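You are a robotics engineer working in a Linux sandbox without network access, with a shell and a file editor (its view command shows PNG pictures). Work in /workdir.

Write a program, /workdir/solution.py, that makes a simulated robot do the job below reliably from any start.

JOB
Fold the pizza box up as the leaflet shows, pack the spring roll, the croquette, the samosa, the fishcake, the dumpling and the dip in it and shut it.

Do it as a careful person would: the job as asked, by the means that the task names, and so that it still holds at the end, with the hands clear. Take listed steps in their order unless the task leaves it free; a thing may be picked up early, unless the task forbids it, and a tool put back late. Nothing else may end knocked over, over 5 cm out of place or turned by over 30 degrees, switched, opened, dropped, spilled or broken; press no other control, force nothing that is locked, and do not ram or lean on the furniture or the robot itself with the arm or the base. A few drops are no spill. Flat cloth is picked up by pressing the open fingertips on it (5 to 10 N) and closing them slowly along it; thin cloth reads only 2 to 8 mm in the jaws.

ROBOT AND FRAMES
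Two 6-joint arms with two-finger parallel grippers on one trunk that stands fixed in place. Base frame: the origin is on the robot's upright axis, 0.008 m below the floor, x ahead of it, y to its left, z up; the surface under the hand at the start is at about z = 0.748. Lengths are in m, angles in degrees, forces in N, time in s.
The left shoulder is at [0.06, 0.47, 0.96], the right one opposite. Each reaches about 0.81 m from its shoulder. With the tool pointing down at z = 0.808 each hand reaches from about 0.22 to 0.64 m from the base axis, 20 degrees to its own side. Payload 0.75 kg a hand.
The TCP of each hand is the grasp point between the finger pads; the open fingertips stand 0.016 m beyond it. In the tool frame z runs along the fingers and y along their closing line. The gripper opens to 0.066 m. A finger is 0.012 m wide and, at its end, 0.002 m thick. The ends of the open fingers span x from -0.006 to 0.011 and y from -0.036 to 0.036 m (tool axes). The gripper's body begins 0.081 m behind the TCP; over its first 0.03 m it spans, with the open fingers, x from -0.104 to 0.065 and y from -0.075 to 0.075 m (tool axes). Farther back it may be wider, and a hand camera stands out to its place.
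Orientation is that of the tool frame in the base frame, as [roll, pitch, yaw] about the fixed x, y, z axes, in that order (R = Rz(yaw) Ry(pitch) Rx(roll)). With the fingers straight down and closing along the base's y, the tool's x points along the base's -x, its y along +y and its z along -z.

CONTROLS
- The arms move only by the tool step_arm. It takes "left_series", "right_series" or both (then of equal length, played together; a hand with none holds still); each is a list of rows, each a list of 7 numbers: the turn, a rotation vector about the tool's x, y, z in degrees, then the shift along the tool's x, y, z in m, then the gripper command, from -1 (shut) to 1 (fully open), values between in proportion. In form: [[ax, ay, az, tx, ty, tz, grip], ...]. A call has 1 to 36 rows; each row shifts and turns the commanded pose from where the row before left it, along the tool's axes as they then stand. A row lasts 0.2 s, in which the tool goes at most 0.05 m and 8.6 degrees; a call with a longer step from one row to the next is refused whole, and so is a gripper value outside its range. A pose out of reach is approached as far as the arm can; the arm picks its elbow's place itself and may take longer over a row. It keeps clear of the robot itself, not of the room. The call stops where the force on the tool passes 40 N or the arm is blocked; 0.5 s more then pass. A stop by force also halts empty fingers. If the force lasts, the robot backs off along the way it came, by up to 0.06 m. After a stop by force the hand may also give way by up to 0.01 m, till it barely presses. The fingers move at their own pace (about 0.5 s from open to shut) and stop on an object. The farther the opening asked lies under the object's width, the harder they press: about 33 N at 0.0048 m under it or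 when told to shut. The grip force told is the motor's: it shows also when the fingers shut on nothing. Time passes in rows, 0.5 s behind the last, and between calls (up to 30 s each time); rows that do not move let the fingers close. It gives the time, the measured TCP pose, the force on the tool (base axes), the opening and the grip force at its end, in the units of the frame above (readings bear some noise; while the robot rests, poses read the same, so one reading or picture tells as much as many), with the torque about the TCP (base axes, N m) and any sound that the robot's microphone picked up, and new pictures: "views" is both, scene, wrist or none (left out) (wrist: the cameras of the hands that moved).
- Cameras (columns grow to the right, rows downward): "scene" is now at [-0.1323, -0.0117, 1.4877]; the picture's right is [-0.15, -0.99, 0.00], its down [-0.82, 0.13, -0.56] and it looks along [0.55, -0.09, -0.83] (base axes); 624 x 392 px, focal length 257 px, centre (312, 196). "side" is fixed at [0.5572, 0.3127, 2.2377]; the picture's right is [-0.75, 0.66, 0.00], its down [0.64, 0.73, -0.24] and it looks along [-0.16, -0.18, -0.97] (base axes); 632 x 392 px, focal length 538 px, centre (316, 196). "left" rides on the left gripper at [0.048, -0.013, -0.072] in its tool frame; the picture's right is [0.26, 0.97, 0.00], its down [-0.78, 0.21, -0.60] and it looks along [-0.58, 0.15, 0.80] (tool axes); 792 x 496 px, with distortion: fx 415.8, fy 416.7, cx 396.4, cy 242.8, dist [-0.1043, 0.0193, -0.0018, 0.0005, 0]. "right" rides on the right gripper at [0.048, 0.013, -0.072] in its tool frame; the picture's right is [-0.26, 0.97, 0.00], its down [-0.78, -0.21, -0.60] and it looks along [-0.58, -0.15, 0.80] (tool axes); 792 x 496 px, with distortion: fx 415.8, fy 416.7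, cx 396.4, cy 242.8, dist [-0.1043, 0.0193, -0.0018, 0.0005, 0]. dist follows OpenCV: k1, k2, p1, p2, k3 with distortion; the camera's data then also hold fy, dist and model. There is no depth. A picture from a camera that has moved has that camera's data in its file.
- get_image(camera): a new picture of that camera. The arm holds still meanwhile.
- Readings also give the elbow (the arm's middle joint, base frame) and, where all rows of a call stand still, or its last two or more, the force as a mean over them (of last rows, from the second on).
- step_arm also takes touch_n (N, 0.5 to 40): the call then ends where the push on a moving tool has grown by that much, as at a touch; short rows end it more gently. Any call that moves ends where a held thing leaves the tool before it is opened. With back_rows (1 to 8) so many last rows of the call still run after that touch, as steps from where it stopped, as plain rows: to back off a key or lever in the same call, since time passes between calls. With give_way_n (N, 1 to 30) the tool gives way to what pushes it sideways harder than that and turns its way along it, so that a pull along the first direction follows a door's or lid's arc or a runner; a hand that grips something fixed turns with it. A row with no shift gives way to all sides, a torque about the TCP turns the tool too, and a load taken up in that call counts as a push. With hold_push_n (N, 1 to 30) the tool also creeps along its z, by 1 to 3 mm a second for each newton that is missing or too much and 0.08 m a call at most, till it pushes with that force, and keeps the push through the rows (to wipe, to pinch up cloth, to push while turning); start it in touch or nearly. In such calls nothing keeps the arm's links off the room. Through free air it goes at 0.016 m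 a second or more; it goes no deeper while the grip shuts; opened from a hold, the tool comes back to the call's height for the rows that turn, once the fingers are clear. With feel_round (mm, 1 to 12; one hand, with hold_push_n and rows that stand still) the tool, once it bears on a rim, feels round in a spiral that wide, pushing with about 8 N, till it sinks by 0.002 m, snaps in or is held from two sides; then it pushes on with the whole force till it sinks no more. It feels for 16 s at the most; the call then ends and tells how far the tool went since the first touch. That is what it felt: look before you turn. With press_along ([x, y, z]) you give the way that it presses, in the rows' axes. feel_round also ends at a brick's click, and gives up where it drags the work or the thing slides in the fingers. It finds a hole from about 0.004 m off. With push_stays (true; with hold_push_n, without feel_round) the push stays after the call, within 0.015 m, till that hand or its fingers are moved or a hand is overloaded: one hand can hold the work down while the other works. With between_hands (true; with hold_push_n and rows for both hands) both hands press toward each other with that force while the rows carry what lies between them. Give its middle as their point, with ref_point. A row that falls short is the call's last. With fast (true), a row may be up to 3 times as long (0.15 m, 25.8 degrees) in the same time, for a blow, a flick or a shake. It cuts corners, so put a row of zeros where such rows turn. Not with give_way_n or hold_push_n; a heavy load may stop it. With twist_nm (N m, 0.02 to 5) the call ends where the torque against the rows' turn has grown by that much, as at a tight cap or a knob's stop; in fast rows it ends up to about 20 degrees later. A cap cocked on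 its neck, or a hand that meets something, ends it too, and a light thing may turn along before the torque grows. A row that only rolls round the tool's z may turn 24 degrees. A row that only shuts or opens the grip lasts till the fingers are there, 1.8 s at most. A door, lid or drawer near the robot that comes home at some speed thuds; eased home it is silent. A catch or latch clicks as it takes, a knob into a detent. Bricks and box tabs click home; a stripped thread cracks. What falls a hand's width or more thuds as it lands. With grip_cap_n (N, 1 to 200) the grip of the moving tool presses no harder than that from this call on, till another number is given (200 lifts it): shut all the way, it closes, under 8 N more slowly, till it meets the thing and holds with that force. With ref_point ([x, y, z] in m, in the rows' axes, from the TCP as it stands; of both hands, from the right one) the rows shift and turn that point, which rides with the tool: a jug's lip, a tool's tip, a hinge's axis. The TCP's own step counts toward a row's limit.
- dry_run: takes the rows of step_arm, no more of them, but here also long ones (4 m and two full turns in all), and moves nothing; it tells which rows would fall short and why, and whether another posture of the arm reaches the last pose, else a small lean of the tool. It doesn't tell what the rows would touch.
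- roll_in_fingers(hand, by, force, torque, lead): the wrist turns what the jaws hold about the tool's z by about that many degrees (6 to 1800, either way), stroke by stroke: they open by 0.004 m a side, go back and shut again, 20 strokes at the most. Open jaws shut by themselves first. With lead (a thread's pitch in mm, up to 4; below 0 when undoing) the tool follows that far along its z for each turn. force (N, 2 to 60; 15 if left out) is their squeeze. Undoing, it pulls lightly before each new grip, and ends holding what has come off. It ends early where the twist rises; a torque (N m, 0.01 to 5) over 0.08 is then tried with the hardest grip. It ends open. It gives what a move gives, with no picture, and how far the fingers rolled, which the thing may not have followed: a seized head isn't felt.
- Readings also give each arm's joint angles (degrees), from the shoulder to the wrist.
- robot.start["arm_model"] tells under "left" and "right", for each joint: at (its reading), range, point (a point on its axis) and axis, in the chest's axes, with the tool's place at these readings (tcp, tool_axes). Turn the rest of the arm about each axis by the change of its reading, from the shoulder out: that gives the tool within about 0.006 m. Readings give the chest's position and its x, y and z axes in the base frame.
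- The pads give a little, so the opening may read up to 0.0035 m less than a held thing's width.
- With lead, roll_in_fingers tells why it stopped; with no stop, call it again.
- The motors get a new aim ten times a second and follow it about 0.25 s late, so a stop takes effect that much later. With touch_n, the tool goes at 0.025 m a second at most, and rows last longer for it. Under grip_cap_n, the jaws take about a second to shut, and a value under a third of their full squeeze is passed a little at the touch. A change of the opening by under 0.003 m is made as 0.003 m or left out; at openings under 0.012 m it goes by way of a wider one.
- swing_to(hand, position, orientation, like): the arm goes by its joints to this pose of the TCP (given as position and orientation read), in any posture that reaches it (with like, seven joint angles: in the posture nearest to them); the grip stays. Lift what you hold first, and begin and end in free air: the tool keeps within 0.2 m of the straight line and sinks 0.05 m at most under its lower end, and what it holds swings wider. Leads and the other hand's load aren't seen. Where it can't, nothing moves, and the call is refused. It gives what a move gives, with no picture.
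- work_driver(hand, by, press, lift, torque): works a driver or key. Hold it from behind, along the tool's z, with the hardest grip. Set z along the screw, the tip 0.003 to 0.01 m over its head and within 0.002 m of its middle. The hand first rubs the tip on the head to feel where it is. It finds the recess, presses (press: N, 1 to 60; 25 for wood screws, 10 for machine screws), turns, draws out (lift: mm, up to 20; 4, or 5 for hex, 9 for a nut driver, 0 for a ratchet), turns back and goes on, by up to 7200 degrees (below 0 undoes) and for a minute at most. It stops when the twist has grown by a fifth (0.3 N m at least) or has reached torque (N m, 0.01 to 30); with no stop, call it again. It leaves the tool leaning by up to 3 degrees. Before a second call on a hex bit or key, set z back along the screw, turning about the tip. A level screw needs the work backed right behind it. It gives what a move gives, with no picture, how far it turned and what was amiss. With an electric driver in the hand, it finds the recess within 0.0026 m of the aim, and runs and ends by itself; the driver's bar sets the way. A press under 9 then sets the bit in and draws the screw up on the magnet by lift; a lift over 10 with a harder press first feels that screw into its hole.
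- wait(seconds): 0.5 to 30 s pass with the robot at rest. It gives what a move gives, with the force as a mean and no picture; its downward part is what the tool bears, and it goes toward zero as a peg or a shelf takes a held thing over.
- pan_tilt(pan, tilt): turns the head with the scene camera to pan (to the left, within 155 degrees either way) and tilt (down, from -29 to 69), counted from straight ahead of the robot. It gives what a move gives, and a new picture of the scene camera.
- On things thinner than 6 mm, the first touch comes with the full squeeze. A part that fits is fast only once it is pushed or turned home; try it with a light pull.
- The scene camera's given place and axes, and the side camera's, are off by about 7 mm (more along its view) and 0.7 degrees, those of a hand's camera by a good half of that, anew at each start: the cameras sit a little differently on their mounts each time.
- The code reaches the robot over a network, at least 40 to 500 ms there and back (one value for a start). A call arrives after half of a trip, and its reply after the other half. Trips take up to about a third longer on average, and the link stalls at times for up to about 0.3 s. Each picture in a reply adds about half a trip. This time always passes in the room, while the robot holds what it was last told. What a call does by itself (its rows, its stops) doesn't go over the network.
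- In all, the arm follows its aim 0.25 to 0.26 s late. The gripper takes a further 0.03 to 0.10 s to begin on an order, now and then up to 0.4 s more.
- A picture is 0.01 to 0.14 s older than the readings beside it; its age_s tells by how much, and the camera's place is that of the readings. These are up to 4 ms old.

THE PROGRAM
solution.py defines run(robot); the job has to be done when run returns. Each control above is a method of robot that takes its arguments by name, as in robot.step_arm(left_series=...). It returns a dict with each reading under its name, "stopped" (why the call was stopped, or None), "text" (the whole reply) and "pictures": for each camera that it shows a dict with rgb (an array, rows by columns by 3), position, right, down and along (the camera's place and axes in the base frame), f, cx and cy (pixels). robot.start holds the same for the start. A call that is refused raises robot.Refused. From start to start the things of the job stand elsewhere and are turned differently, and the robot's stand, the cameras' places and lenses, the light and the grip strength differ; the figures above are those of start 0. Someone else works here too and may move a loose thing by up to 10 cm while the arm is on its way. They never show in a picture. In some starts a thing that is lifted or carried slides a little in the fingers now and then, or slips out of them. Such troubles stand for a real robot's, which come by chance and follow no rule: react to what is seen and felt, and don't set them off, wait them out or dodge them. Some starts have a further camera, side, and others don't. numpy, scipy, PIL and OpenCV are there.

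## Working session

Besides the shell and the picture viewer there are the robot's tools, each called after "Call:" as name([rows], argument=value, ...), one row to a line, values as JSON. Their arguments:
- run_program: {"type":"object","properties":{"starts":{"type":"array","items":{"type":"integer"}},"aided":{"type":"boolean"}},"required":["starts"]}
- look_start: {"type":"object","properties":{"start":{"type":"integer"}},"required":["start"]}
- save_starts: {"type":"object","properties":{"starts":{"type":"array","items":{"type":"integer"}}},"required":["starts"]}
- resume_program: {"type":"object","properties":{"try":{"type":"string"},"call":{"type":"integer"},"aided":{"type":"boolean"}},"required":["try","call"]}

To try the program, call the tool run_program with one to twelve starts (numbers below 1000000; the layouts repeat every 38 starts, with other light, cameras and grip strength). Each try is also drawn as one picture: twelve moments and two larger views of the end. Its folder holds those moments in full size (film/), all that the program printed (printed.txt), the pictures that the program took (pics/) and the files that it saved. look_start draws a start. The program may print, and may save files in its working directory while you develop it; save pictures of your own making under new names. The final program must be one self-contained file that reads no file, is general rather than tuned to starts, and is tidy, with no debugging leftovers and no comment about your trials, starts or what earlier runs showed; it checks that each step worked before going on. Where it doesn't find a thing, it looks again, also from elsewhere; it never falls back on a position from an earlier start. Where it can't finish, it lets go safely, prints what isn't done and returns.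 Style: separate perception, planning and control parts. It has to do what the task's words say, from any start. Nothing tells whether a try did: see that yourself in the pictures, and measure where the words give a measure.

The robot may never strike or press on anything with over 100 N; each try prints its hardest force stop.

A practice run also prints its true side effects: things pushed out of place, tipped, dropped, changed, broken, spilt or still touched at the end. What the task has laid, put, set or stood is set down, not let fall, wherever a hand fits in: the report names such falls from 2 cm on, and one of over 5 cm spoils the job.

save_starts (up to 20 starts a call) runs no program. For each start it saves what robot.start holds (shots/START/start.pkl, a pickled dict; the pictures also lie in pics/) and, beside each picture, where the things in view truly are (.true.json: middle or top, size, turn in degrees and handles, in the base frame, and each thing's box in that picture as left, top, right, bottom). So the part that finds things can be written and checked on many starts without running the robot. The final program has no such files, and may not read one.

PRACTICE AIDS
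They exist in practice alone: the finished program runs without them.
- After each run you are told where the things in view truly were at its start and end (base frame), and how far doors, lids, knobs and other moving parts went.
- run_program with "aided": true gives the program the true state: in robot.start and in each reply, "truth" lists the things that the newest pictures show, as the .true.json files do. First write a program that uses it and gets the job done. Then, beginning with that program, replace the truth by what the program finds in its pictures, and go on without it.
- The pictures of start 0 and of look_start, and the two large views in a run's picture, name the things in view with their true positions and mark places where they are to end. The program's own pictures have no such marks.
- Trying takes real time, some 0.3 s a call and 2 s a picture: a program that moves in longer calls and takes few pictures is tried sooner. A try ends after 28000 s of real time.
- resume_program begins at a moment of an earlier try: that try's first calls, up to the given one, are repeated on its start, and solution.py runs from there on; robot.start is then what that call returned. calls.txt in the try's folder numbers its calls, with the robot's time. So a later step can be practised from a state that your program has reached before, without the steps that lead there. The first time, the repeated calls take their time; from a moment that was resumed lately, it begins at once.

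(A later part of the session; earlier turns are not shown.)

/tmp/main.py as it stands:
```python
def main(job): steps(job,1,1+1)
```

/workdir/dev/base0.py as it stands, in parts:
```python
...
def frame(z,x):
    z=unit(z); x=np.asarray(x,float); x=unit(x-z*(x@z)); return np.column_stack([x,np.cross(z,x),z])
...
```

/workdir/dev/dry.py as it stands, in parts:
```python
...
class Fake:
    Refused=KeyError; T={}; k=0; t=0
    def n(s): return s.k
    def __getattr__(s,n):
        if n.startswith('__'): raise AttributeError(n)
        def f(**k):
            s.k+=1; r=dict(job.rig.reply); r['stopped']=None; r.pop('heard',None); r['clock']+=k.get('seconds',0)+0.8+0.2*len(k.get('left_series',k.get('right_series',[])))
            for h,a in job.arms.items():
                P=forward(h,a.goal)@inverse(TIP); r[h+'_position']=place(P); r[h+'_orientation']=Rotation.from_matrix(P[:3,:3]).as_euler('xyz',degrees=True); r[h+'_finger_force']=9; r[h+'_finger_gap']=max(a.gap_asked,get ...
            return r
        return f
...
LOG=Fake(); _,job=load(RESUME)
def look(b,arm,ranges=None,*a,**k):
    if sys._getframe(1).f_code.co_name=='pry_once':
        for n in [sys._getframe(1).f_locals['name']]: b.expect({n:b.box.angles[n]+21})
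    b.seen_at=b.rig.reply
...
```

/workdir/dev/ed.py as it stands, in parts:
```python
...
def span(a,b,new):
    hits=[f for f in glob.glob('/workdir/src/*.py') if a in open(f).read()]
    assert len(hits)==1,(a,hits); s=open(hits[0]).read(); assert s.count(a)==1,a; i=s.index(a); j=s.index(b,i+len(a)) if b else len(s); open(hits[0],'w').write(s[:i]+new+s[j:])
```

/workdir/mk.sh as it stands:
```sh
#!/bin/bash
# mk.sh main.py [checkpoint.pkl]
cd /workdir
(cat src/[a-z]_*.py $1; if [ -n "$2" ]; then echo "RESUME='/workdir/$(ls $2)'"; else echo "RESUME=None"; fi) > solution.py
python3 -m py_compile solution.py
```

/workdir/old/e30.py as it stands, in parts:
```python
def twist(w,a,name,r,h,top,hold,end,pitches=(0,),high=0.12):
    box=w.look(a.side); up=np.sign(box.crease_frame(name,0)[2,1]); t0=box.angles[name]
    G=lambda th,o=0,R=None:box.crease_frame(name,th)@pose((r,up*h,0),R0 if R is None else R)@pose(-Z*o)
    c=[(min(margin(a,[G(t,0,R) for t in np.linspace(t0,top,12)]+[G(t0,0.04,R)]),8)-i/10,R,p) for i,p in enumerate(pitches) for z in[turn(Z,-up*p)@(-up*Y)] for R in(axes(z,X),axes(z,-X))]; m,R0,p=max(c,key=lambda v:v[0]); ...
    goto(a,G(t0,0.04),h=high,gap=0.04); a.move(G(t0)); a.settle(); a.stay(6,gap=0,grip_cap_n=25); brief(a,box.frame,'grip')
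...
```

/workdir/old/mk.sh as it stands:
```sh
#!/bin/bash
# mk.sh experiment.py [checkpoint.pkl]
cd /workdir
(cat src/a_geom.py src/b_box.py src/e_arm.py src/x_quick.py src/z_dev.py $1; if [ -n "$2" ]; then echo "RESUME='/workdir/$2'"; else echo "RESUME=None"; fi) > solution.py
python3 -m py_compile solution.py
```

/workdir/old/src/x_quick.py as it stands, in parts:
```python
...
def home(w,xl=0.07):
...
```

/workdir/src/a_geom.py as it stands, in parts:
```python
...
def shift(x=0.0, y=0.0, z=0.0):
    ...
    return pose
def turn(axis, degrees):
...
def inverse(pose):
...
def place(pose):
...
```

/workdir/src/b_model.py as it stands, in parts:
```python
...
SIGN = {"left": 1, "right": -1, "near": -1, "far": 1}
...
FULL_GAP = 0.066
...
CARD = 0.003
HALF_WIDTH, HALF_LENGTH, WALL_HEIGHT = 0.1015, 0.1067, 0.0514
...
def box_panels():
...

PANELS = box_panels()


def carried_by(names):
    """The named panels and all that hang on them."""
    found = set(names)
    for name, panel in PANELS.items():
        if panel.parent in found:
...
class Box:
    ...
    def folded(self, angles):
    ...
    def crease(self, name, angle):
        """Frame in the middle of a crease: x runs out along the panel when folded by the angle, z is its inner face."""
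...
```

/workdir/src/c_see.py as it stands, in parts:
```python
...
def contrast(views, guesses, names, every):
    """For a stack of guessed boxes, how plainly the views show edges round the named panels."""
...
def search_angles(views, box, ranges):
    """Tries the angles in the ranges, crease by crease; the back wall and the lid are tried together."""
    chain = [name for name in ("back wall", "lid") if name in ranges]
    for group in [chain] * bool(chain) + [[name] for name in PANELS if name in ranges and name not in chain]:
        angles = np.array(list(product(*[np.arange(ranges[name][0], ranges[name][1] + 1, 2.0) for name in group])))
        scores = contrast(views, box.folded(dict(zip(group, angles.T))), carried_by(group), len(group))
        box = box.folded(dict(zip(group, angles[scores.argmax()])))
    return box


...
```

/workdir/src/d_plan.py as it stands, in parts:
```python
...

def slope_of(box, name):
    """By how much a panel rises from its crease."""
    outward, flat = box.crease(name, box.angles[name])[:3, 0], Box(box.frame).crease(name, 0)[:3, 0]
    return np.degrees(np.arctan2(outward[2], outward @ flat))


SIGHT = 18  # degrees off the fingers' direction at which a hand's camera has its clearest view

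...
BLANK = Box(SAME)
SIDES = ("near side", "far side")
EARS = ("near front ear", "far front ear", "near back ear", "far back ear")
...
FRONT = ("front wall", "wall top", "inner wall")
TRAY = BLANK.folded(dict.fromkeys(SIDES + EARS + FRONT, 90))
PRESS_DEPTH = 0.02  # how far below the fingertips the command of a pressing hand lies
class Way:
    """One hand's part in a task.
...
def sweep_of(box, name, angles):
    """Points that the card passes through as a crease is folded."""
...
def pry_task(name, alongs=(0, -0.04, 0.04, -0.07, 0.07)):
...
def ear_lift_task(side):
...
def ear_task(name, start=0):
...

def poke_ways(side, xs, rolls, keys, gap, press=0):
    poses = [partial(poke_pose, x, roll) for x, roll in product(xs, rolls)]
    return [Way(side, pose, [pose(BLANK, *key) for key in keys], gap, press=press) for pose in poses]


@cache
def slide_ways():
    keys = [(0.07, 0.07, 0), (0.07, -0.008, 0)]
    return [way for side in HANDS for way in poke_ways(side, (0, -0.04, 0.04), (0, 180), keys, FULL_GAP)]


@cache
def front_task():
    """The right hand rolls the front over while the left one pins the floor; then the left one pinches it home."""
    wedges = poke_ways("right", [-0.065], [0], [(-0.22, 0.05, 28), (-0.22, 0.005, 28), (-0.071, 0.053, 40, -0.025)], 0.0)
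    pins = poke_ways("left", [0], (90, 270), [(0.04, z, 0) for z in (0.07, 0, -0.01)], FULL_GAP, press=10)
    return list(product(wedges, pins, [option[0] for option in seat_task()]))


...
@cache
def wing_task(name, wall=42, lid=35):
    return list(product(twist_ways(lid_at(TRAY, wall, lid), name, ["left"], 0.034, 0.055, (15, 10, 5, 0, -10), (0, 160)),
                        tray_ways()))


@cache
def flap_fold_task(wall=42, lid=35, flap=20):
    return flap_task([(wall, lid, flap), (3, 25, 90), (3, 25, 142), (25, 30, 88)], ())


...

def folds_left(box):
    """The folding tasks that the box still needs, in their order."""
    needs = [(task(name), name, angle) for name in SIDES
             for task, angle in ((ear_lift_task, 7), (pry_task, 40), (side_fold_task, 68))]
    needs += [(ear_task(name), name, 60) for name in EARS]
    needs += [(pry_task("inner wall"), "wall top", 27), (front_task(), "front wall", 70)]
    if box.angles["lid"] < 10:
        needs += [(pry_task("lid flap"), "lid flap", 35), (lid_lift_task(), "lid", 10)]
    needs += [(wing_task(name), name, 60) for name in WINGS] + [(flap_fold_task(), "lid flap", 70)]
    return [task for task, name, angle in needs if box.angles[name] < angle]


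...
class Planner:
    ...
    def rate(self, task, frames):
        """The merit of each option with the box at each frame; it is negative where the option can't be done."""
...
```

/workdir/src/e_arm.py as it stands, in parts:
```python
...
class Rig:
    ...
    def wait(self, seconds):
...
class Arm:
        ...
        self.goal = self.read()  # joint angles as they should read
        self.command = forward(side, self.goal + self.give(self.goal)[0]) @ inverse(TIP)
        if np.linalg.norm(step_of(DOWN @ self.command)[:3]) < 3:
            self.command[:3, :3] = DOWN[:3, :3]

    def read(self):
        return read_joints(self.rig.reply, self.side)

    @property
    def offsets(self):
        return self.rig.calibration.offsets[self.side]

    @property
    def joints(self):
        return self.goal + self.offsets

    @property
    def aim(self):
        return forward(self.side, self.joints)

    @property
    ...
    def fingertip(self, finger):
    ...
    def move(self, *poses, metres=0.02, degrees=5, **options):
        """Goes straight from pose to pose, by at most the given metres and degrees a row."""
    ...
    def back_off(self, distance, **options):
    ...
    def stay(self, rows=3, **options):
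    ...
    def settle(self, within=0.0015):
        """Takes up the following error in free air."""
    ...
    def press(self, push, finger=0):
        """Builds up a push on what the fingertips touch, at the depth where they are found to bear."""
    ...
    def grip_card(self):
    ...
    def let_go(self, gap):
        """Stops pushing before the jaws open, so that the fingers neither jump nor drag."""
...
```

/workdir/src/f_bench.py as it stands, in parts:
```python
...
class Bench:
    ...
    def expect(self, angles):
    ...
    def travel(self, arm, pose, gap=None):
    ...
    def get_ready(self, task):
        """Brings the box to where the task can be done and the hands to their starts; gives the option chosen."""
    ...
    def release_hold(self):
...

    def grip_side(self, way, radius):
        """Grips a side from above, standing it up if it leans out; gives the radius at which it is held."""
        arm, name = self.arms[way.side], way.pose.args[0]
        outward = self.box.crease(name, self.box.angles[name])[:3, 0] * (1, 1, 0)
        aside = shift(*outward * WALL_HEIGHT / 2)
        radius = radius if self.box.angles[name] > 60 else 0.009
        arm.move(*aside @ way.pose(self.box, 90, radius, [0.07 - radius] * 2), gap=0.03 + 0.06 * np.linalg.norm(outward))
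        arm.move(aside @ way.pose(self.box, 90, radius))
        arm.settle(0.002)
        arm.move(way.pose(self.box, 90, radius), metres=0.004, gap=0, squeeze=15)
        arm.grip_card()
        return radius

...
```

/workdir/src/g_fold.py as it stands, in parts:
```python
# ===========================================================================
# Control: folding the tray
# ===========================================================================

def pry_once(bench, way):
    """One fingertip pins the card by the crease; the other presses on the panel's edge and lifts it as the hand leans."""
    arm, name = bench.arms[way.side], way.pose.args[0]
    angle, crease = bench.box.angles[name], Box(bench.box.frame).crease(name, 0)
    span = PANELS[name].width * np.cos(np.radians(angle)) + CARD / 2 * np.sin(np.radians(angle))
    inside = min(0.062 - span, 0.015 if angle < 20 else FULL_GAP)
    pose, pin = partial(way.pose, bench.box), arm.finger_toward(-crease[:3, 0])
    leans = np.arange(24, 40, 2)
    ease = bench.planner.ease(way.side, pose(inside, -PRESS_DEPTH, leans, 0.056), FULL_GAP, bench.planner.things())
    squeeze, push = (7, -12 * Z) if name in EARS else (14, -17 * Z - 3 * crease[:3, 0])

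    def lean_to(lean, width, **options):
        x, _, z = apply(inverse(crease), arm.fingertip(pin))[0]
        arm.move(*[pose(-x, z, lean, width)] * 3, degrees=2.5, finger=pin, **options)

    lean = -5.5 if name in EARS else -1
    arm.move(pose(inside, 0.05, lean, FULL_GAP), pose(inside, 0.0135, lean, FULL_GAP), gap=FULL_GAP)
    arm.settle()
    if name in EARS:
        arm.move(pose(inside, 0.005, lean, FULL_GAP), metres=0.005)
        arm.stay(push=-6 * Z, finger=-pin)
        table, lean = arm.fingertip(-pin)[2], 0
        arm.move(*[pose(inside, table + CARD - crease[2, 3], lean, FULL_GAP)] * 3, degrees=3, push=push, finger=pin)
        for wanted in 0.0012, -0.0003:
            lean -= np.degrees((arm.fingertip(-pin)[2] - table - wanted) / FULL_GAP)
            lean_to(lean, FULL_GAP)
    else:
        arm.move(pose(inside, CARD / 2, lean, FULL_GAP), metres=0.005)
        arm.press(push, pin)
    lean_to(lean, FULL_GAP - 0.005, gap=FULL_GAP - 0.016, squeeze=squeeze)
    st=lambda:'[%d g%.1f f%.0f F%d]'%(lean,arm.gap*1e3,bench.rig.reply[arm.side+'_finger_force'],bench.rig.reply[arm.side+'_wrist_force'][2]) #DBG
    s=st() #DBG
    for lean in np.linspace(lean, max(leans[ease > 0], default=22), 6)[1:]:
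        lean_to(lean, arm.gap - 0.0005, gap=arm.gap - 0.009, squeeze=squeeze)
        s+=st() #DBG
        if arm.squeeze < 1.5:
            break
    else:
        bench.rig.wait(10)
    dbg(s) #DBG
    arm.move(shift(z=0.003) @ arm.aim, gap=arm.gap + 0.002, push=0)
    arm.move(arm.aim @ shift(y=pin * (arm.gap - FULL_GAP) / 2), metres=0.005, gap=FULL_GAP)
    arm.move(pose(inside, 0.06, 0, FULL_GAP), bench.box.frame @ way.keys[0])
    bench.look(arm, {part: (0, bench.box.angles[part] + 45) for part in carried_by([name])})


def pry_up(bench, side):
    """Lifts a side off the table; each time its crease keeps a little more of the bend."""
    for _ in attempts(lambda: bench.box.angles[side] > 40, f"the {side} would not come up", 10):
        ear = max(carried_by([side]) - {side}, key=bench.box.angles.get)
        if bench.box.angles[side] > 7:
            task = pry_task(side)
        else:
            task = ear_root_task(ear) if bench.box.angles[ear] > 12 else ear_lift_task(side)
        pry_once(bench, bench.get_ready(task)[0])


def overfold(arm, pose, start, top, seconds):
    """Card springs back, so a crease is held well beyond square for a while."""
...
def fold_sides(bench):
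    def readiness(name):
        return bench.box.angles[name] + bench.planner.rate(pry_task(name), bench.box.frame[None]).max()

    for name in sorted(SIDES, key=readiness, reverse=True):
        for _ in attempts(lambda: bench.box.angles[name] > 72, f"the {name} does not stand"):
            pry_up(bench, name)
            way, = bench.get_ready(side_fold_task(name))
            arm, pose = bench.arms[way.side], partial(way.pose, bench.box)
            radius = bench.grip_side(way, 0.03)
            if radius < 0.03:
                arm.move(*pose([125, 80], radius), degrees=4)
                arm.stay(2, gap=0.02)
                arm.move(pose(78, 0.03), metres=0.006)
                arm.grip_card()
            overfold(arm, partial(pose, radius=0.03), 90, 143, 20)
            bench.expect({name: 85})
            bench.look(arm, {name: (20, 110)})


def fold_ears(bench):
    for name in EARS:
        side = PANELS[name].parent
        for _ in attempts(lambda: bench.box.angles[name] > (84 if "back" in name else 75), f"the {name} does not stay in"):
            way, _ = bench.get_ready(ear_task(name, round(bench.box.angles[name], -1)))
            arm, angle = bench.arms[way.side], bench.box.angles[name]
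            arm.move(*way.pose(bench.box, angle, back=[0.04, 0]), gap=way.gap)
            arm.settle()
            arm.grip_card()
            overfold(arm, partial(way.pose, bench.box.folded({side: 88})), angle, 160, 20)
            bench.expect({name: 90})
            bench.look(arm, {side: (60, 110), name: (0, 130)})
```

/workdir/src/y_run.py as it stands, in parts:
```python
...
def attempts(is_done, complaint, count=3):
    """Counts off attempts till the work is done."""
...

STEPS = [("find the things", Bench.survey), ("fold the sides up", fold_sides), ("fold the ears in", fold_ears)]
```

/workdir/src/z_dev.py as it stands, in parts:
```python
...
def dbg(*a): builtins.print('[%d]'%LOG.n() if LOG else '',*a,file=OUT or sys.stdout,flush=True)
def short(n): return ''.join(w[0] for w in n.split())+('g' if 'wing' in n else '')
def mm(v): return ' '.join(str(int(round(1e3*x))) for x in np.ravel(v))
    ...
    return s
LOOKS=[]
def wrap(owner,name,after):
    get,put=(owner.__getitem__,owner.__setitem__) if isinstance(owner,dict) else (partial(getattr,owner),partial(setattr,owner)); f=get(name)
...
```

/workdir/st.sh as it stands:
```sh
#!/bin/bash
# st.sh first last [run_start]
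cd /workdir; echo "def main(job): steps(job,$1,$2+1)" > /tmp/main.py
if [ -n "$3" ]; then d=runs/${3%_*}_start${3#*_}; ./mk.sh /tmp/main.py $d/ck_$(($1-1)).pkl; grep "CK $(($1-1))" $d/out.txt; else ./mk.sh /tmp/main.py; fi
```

```bash
cd /workdir; python3 - <<'E'
import sys; sys.path.insert(0,'dev'); from ed import *
span("def slope_of","SIGHT = 18",'''def lid_point(wall, lid, reach):
    """y and z, in the box frame, of a point on the lid's outer face at a distance from its crease."""
    return place(BLANK.folded({"back wall": wall}).crease("lid", lid) @ shift(reach, 0, -CARD))[..., 1:].T


''')
span("@cache\ndef front_task():","@cache\ndef wing_task",'''def hold_ways(side, name, ys, pitches, press):
    """Ways to hold the tray down by a side, the hand leaning toward the front by the pitch."""
    ways, s = [], SIGN[name.split()[0]]
    for y, pitch, spin in product(ys, pitches, (1, -1)):
        pose = partial(grip_pose, name, y * s, -pitch * s, spin)
        keys = [*pose(BLANK, 90, 0.03, [0.08, 0]), pose(BLANK, 90, 0.015)]
        ways.append(Way(side, pose, keys, 0.04, abs(y - ys[0]) + abs(pitch - pitches[0]) / 200, press=press))
    return ways


@cache
def front_task():
    """The right hand rolls the front over while the left one holds the tray; then the left one pinches it home."""
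    options = []
    for name, roll in zip(SIDES, (0, 180)):
        x = 0.068 * SIGN[name.split()[0]]
        wedges = poke_ways("right", [x], [roll], [(-0.228, 0.06, 30), (-0.222, 0.005, 32), (-0.207, 0.005, 38),
                                                  (-0.071, 0.053, 40, -0.025), (-0.102, 0.035, 40)], 0.0)
        pinches = poke_ways("left", [-x], [roll], [(-0.087, 0.085, 0), (-0.103, 0.006, 0)], 0.055)
        options += product(wedges, hold_ways("left", name, (0.04, 0), (0, -20, -35), 12), pinches)
    return options


@cache
def tray_ways():
    return [way for name in SIDES for way in hold_ways("right", name, [-0.05], (35, 25, 45), 15)]


def lid_at(box, wall, lid):
    return box.folded({"back wall": wall, "lid": lid})


# y, z and lean of shut fingers that go from the raised lid down behind it and push the back wall up.
BACK_WALL_PUSH = [(0.29, 0.16, -60), (0.29, 0.03, -48), (0.24, 0.017, -48), (0.17, 0.013, -48), (0.15, 0.014, -48),
                  (0.136, 0.023, -48), (0.122, 0.032, -48), (0.11, 0.036, -48)]


@cache
def lid_lift_task():
    keys = [(0.425, 0.07, -35), (0.415, 0.005, -40), (0.388, 0.005, -42), (0.33, 0.16, -50), (0.1, 0.22, -60)]
    return list(product(poke_ways("left", (0, -0.05, 0.05), (0, 180), keys + BACK_WALL_PUSH, 0.0,
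                                  sweep_of(TRAY, "back wall", [6, 12, 25, 50, 90])), tray_ways()))


''')
span("def poke_ways","@cache\ndef slide_ways",'''def poke_ways(side, xs, rolls, keys, gap, sweep=()):
    poses = [partial(poke_pose, x, roll) for x, roll in product(xs, rolls)]
    return [Way(side, pose, [pose(BLANK, *key) for key in keys], gap, 2 * abs(pose.args[0] - xs[0]), sweep) for pose in poses]


''')
span("@cache\ndef flap_fold_task","def folds_left",'''FLAP_FOLD = [(3, 25, 90), (3, 25, 142), (3, 25, 90), (25, 30, 88)]  # angles of back wall, lid and flap


@cache
def flap_task(wall=42, lid=35, flap=0):
    wall, lid, flap = np.transpose([(wall, lid, flap)] * 2 + FLAP_FOLD + FLAP_FOLD[-1:])
    works = []
    for along, pitch, spin in product((0, -0.04, 0.04), (0, -15, 15), (1, -1)):
        pose = partial(grip_pose, "lid flap", along, pitch, spin, radius=0.025)
        keys = pose(lid_at(TRAY, wall, lid), flap, back=np.r_[0.045, np.zeros(len(flap) - 2), 0.045])
        works.append(Way("left", pose, keys, 0.05, 2 * abs(along) + abs(pitch) / 150))
    return list(product(works, tray_ways()))


@cache
def closing_task():
    """The left hand pushes the lid over from behind while the right one stops the box and tucks the flap in."""
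    pushes = [(0.35, 0.1, -60), (0.11, 0.19, -60), *BACK_WALL_PUSH, (0.11, 0.036, -66, -0.033), (0.11, 0.036, -22, -0.033)]
    stops = [(-0.125, 0.1, 50), (-0.122, 0.042, 50), (-0.075, 0.05, 50)]
    return list(product(poke_ways("left", [0], (0, 180), pushes, 0.0), poke_ways("right", [0], (0, 180), stops, 0.0)))


''')
span("""    needs += [(pry_task("inner wall")""","    return [task for task",'''    needs += [(front_task(), "front wall", 70), (lid_lift_task(), "lid", 20)]
    needs += [(wing_task(name), name, 60) for name in WINGS] + [(flap_task(), "lid flap", 70)]
''')
span('''    """Tries the angles in the ranges''',"        scores = contrast(views, box.folded",'''    """Tries the angles in the ranges, crease by crease; creases that lie close one after another are tried together."""
    chains = [chain for chain in (FRONT, BACK) if set(chain) <= set(ranges)]
    for group in chains + [[name] for name in PANELS if name in ranges and name not in sum(chains, ())]:
        angles = np.array(list(product(*[np.arange(ranges[name][0], ranges[name][1] + 1, max(2.0, 4 * len(group) - 6))
                                         for name in group])))
''')
span('''SIDES = ("near side"''',"TRAY = BLANK",'')
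rep("PANELS = box_panels()\n",'''PANELS = box_panels()
SIDES = ("near side", "far side")
EARS = ("near front ear", "far front ear", "near back ear", "far back ear")
FRONT = ("front wall", "wall top", "inner wall")
BACK = ("back wall", "lid")
WINGS = ("far wing", "near wing")
''')
span("    def lean_to(lean, width","def pry_up",'''    def lean_to(lean, width, **options):
        arm.move(*[pose(inside, arm.fingertip(pin)[2] - crease[2, 3], lean, width)] * 3, degrees=2.5, finger=pin, **options)

    lean = -5.5 if angle < 12 else -1
    arm.move(pose(inside, 0.05, lean, FULL_GAP), pose(inside, 0.0135, lean, FULL_GAP), gap=FULL_GAP)
    arm.settle()
    if angle < 12:  # the outer fingertip has to lie as low as it can, so it feels for the table first
        arm.move(pose(inside, 0.005, lean, FULL_GAP), metres=0.005)
        arm.stay(push=-6 * Z, finger=-pin)
        table, lean = arm.fingertip(-pin)[2], 0
        arm.move(*[pose(inside, table + CARD - crease[2, 3], lean, FULL_GAP)] * 3, degrees=3, push=push, finger=pin)
        for wanted in 0.0012, -0.0003:
            lean -= np.degrees((arm.fingertip(-pin)[2] - table - wanted) / FULL_GAP)
            lean_to(lean, FULL_GAP)
    else:
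        arm.move(pose(inside, CARD / 2, lean, FULL_GAP), metres=0.005)
        arm.press(push, pin)
    lean_to(lean, FULL_GAP - 0.005, gap=FULL_GAP - 0.016, squeeze=squeeze)
    st=lambda:'[%d g%.1f f%.0f F%d]'%(lean,arm.gap*1e3,bench.rig.reply[arm.side+'_finger_force'],bench.rig.reply[arm.side+'_wrist_force'][2]) #DBG
    s=st() #DBG
    for lean in np.linspace(lean, max(leans[ease > 0], default=22), 6)[1:]:
        lean_to(lean, arm.gap - 0.001, gap=max(arm.gap - 0.01, 0.012), squeeze=squeeze)
        s+=st() #DBG
    bench.rig.wait(10)
    dbg(s) #DBG
    lean_to(lean, arm.gap, push=-5 * Z)
    lean_to(lean, FULL_GAP, gap=FULL_GAP)
    arm.move(*[shift(z=0.004) @ arm.aim] * 2, push=0)
    arm.move(pose(inside, 0.06, 0, FULL_GAP), bench.box.frame @ way.keys[0])
    bench.look(arm, {name: (0, angle + 50)})


''')
rep('''    @property
    def squeeze(self):
        return self.rig.reply[f"{self.side}_finger_force"]

''','')
rep("""            bench.expect({name: 85})
""","""            bench.expect(dict.fromkeys(carried_by([name]), 0) | {name: 85})
""")
rep("bench.planner.rate(pry_task(name), bench","bench.planner.rate(ear_lift_task(name), bench")
rep('''    def grip_side(self, way, radius):''','''    def slip_under(self, arm, before, under, hinge, degrees):
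        """The holding hand tips the box about a line across it, so that the other one gets under an edge that lay flat."""
        holder, axis = self.arms[self.held.side], self.box.frame @ shift(y=hinge)
        level = holder.aim
        arm.move(shift(z=0.008) @ before, gap=0, squeeze=10)
        arm.settle()
        holder.stay(2, push=0)
        holder.move(*[axis @ turn(X, degrees) @ inverse(axis) @ level] * 3, metres=0.005, degrees=1.5)
        arm.move(before, under, metres=0.005)
        holder.move(level, metres=0.005, degrees=1.5)
        holder.press(-self.held.press * Z)

    def grip_side(self, way, radius):''')
open('src/g_fold.py','a').write('''def roll_front_over(bench, wedge):
    """Shut fingers lift the front; opened, one curls it over the ears while the other stands the wall up."""
    arm, pose = bench.arms[wedge.side], partial(wedge.pose, bench.box)
    bench.slip_under(arm, pose(-0.222, 0.005, 32), pose(-0.207, 0.005, 38), 0.4, -3.2)
    snap('right') #DBG
    arm.move(*pose([-0.192, -0.175, -0.15], [0.022, 0.043, 0.063], 40), metres=0.008)
    snap('right') #DBG
    arm.move(pose(-0.15, 0.063, 40, -0.025), gap=0.05, metres=0.012)
    arm.move(*pose([-0.119, -0.092, -0.072, -0.071], [0.072, 0.068, 0.063, 0.053], 40, -0.025), metres=0.006)
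    arm.settle(0.003)
    snap('right') #DBG


def press_front_home(bench, wedge, pinch):
    """One hand pinches the inner wall ever lower against the front wall; the other then presses the tabs in."""
    presser, pincher, box = bench.arms[wedge.side], bench.arms[pinch.side], bench.box

    def astride(gap, z):
        return pinch.pose(box, gap / 2 - HALF_LENGTH - 0.002, z, 0)

    bench.travel(pincher, astride(0.043, 0.085), pinch.gap)
    pincher.settle()
    pincher.move(astride(0.043, 0.052), metres=0.008)
    for gap, z in (0.043, 0.05), (0.04, 0.036), (0.035, 0.025), (0.031, 0.014), (0.029, 0.007), (0.022, 0.007):
        pincher.move(*[astride(gap, z)] * 3, gap=gap, squeeze=200 if z < 0.01 else 15, push=-5 * Z * (z > 0.02), finger=0)
        snap('left') #DBG
    pincher.move(*[astride(0.011, 0.007)] * 6, gap=0)
    snap('left') #DBG
    presser.back_off(0.06)
    presser.move(wedge.pose(box, -0.102, 0.08, 40), gap=0)
    presser.move(wedge.pose(box, -0.102, 0.063, 40))
    presser.settle()
    presser.move(wedge.pose(box, -0.102, 0.054, 40), metres=0.004)
    pincher.stay(squeeze=6)
    presser.press(-10 * Z)
    presser.stay(5, push=-20 * Z)
    snap('right') #DBG
    pincher.stay(gap=0.03)
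    presser.stay(push=-25 * Z)
    snap('right') #DBG
    presser.stay(push=0)
    presser.move(wedge.pose(box, -0.11, 0.07, 40), wedge.pose(box, -0.17, 0.11, 30))
    pincher.move(astride(0.03, 0.09), gap=FULL_GAP)


def fold_front(bench):
    for _ in attempts(lambda: min(bench.box.angles[name] for name in FRONT) > 75, "the front wall does not stay locked"):
        wedge, _, pinch = bench.get_ready(front_task())
        roll_front_over(bench, wedge)
        bench.expect({"front wall": 88, "wall top": 65, "inner wall": 55})
        bench.release_hold()
        press_front_home(bench, wedge, pinch)
        bench.expect(dict.fromkeys(SIDES + EARS[:2] + FRONT, 90))
        bench.look(bench.arms[pinch.side], dict.fromkeys(FRONT, (0, 90)))


''')
open('src/h_lid.py','w').write('''# ===========================================================================
# Control: the lid
# ===========================================================================

def near_present(box, names, within):
    return {name: (max(box.angles[name] - within, 0), box.angles[name] + within) for name in names}


def rounded_angles(box, names):
    return [5 * round(box.angles[name] / 5) for name in names]


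def push_back_wall_up(bench, way):
    arm, path = bench.arms[way.side], [way.pose(bench.box, *key) for key in BACK_WALL_PUSH]
    arm.move(*path[:3])
    arm.settle()
    snap('left','scene') #DBG
    arm.move(*path[3:], metres=0.006)
    arm.stay(push=-5 * bench.box.frame[:3, 1], finger=0)


def raise_back_wall(bench):
    for _ in attempts(lambda: min(bench.box.angles[name] for name in BACK) > 22, "the back wall does not stay up"):
        way, _ = bench.get_ready(lid_lift_task())
        arm, pose = bench.arms[way.side], partial(way.pose, bench.box)
        bench.slip_under(arm, pose(0.415, 0.005, -40), pose(0.388, 0.005, -42), -HALF_LENGTH, 9)
        snap('left','scene') #DBG
        wall = np.linspace(3, 45, 22)
        lid, reach, lean = [np.interp(wall, (0, 12, 30, 42, 45), values) for values in
                            ((0, 9, 25, 42, 62), (0.23, 0.215, 0.195, 0.19, 0.19), (-42, -46, -50, -60, -60))]
        arm.move(*pose(*lid_point(wall, lid, reach), lean), metres=0.015)
        bench.rig.wait(25)
        snap('left','scene') #DBG
        push_back_wall_up(bench, way)
        bench.rig.wait(25)
        snap('left','scene') #DBG
        arm.stay(2, push=0)
        arm.move(pose(0.2, 0.04, -48), pose(0.3, 0.06, -48), metres=0.012)
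        bench.expect({"back wall": 42, "lid": 35})
        bench.look(arm, dict.fromkeys(BACK, (0, 70)))


def fold_wings(bench):
    for name in WINGS:
        for _ in attempts(lambda: bench.box.angles[name] > 80, f"the {name} does not stay in"):
            way, _ = bench.get_ready(wing_task(name, *rounded_angles(bench.box, (*BACK, name))))
            twist(bench, way, name, bench.box, 30)
            bench.look(bench.arms[way.side], near_present(bench.box, BACK, 16) | {name: (0, 130)})


def fold_flap(bench):
    names = (*BACK, "lid flap")
    for _ in attempts(lambda: bench.box.angles["lid flap"] > 72, "the lid flap does not stay in"):
        way, _ = bench.get_ready(flap_task(*rounded_angles(bench.box, names)))
        arm, box = bench.arms[way.side], bench.box

        def lead(*states):
            wall, lid, flap = np.vstack([np.linspace(*pair, 10) for pair in zip(states, states[1:])]).T
            arm.move(*way.pose(lid_at(box, wall, lid), flap))

        arm.move(*way.pose(box, box.angles["lid flap"], back=[0.04, 0]), gap=way.gap)
        arm.settle()
        arm.grip_card()
        lead([box.angles[name] for name in names], *FLAP_FOLD[:2])
        bench.rig.wait(30)
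        snap('left','scene') #DBG
        lead(*FLAP_FOLD[1:])
        arm.let_go(way.gap)
        arm.back_off(0.06)
        bench.expect(dict(zip(names, (8, 37, 85))))
        bench.look(arm, dict.fromkeys(BACK, (0, 60)) | {"lid flap": (0, 120)})


''')
rep("""def wing_task(name, wall=42, lid=35):""","""def wing_task(name, wall=42, lid=35, start=0):""")
rep("""(15, 10, 5, 0, -10), (0, 160)),""","""(15, 10, 5, 0, -10), (start, 160)),""")
span("def fold_ears(bench):","def roll_front_over",'''def twist(bench, way, name, box, seconds):
    """Grips an upright panel from above and turns it about its crease, which then lies as in the given box."""
    arm, angle = bench.arms[way.side], bench.box.angles[name]
    arm.move(*way.pose(bench.box, angle, back=[0.04, 0]), gap=way.gap)
    arm.settle()
    arm.grip_card()
    overfold(arm, partial(way.pose, box), angle, 160, seconds)
    bench.expect({name: 90})


def fold_ears(bench):
    for name in EARS:
        side = PANELS[name].parent
        for _ in attempts(lambda: bench.box.angles[name] > (84 if "back" in name else 75), f"the {name} does not stay in"):
            way, _ = bench.get_ready(ear_task(name, *rounded_angles(bench.box, [name])))
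            twist(bench, way, name, bench.box.folded({side: 88}), 20)
            bench.look(bench.arms[way.side], {side: (60, 110), name: (0, 130)})


''')
rep("""("fold the ears in", fold_ears)]""","""("fold the ears in", fold_ears),
         ("roll the front wall over", fold_front), ("raise the back wall", raise_back_wall),
         ("fold the wings in", fold_wings), ("fold the lid flap in", fold_flap)]""")
rep("LOOKS=[]\n","""def snap(*cams):
    if 'truth' not in LOG.start: return
    for c in cams: r=LOG.get_image(camera=c)
    t=LOG.T.get('pizza box'); R=[x for n,k,x in LOG.log if 'clock' in x and 'left_wrist_force' in x][-1]; h=cams[0]
    dbg('snap',*([mm(t['centre']),'y%g t%g'%(t['yaw'],t['tilt'])] if t else []),*['%s%d'%(short(n),round(LOG.T[n]['now'])) for n in PANELS if n in LOG.T and abs(LOG.T[n]['now'])>1],'F%d,%d,%d g%.1f'%(*R[h+'_wrist_force'],R[h+'_finger_gap']*1e3))
LOOKS=[]
""")
E
sed -i "s/Refused=KeyError; T={}/Refused=KeyError; start={}; T={}/" dev/dry.py
./st.sh 3 6 058_23;  python3 dev/dry.py 2>&1 | grep -v " F" | cut -c1-150 | tail -22
```

```text
[425] CK 2 t=712 real=739
[11] ready r[-0.068,0] l[ns,-0.04,0,1] l[0.068,0]
ck 3 800
[54] ready l[0,0] r[ns,0.05,35,-1]
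ck 4 912
[71] ready l[fwg,0.055,75,1,0.034] r[ns,0.05,35,-1]
[79] ready l[nwg,-0.055,-75,1,0.034] r[ns,0.05,35,-1]
ck 5 1014
[87] ready l[lf,0,0,1,0.025] r[ns,0.05,35,-1]
ck 6 1072
dry ok 95 0.5
```

```bash
cd /workdir; ls; ls src dev; wc -l src/*.py; cat st.sh mk.sh out.sh
```

```text
__pycache__
calls.py
dev
mk.sh
mont.py
old
out.sh
pics
runs
shots
solution.py
src
st.sh
start0
summ.py
dev:
avg.png
base0.py
cal.pkl
camlib.py
cl.py
curve.py
dry.py
ed.py
fit0.py
fit1.py
fit2.py
fric.py
geo.py
ident.py
ident2.py
ident3.py
ident4.py
ident5.py
ident6.py
lay.py
lib.py
lk.py
m_survey.py
orthos.py
reg.py
sim.py
tips.py
tips2.py
worlds.pkl
worlds.py

src:
a_geom.py
b_model.py
c_see.py
d_plan.py
e_arm.py
f_bench.py
g_fold.py
h_lid.py
y_run.py
z_dev.py
  166 src/a_geom.py
  228 src/b_model.py
  489 src/c_see.py
  406 src/d_plan.py
  185 src/e_arm.py
  184 src/f_bench.py
  162 src/g_fold.py
   73 src/h_lid.py
   17 src/y_run.py
   83 src/z_dev.py
 1993 total
#!/bin/bash
# st.sh first last [run_start]
cd /workdir; echo "def main(job): steps(job,$1,$2+1)" > /tmp/main.py
if [ -n "$3" ]; then d=runs/${3%_*}_start${3#*_}; ./mk.sh /tmp/main.py $d/ck_$(($1-1)).pkl; grep "CK $(($1-1))" $d/out.txt; else ./mk.sh /tmp/main.py; fi
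#!/bin/bash
# mk.sh main.py [checkpoint.pkl]
cd /workdir
(cat src/[a-z]_*.py $1; if [ -n "$2" ]; then echo "RESUME='/workdir/$(ls $2)'"; else echo "RESUME=None"; fi) > solution.py
python3 -m py_compile solution.py
#!/bin/bash
# out.sh [how many runs] [lines each] [grep -v pattern]
cd /workdir; for d in $(ls -d runs/* | tail -${1:-1}); do echo "== $d"; grep -v "${3:-^$}" $d/out.txt | tail -${2:-200} | sed 's/  */ /g; s/\[ /[/g' | cut -c1-330; done
```

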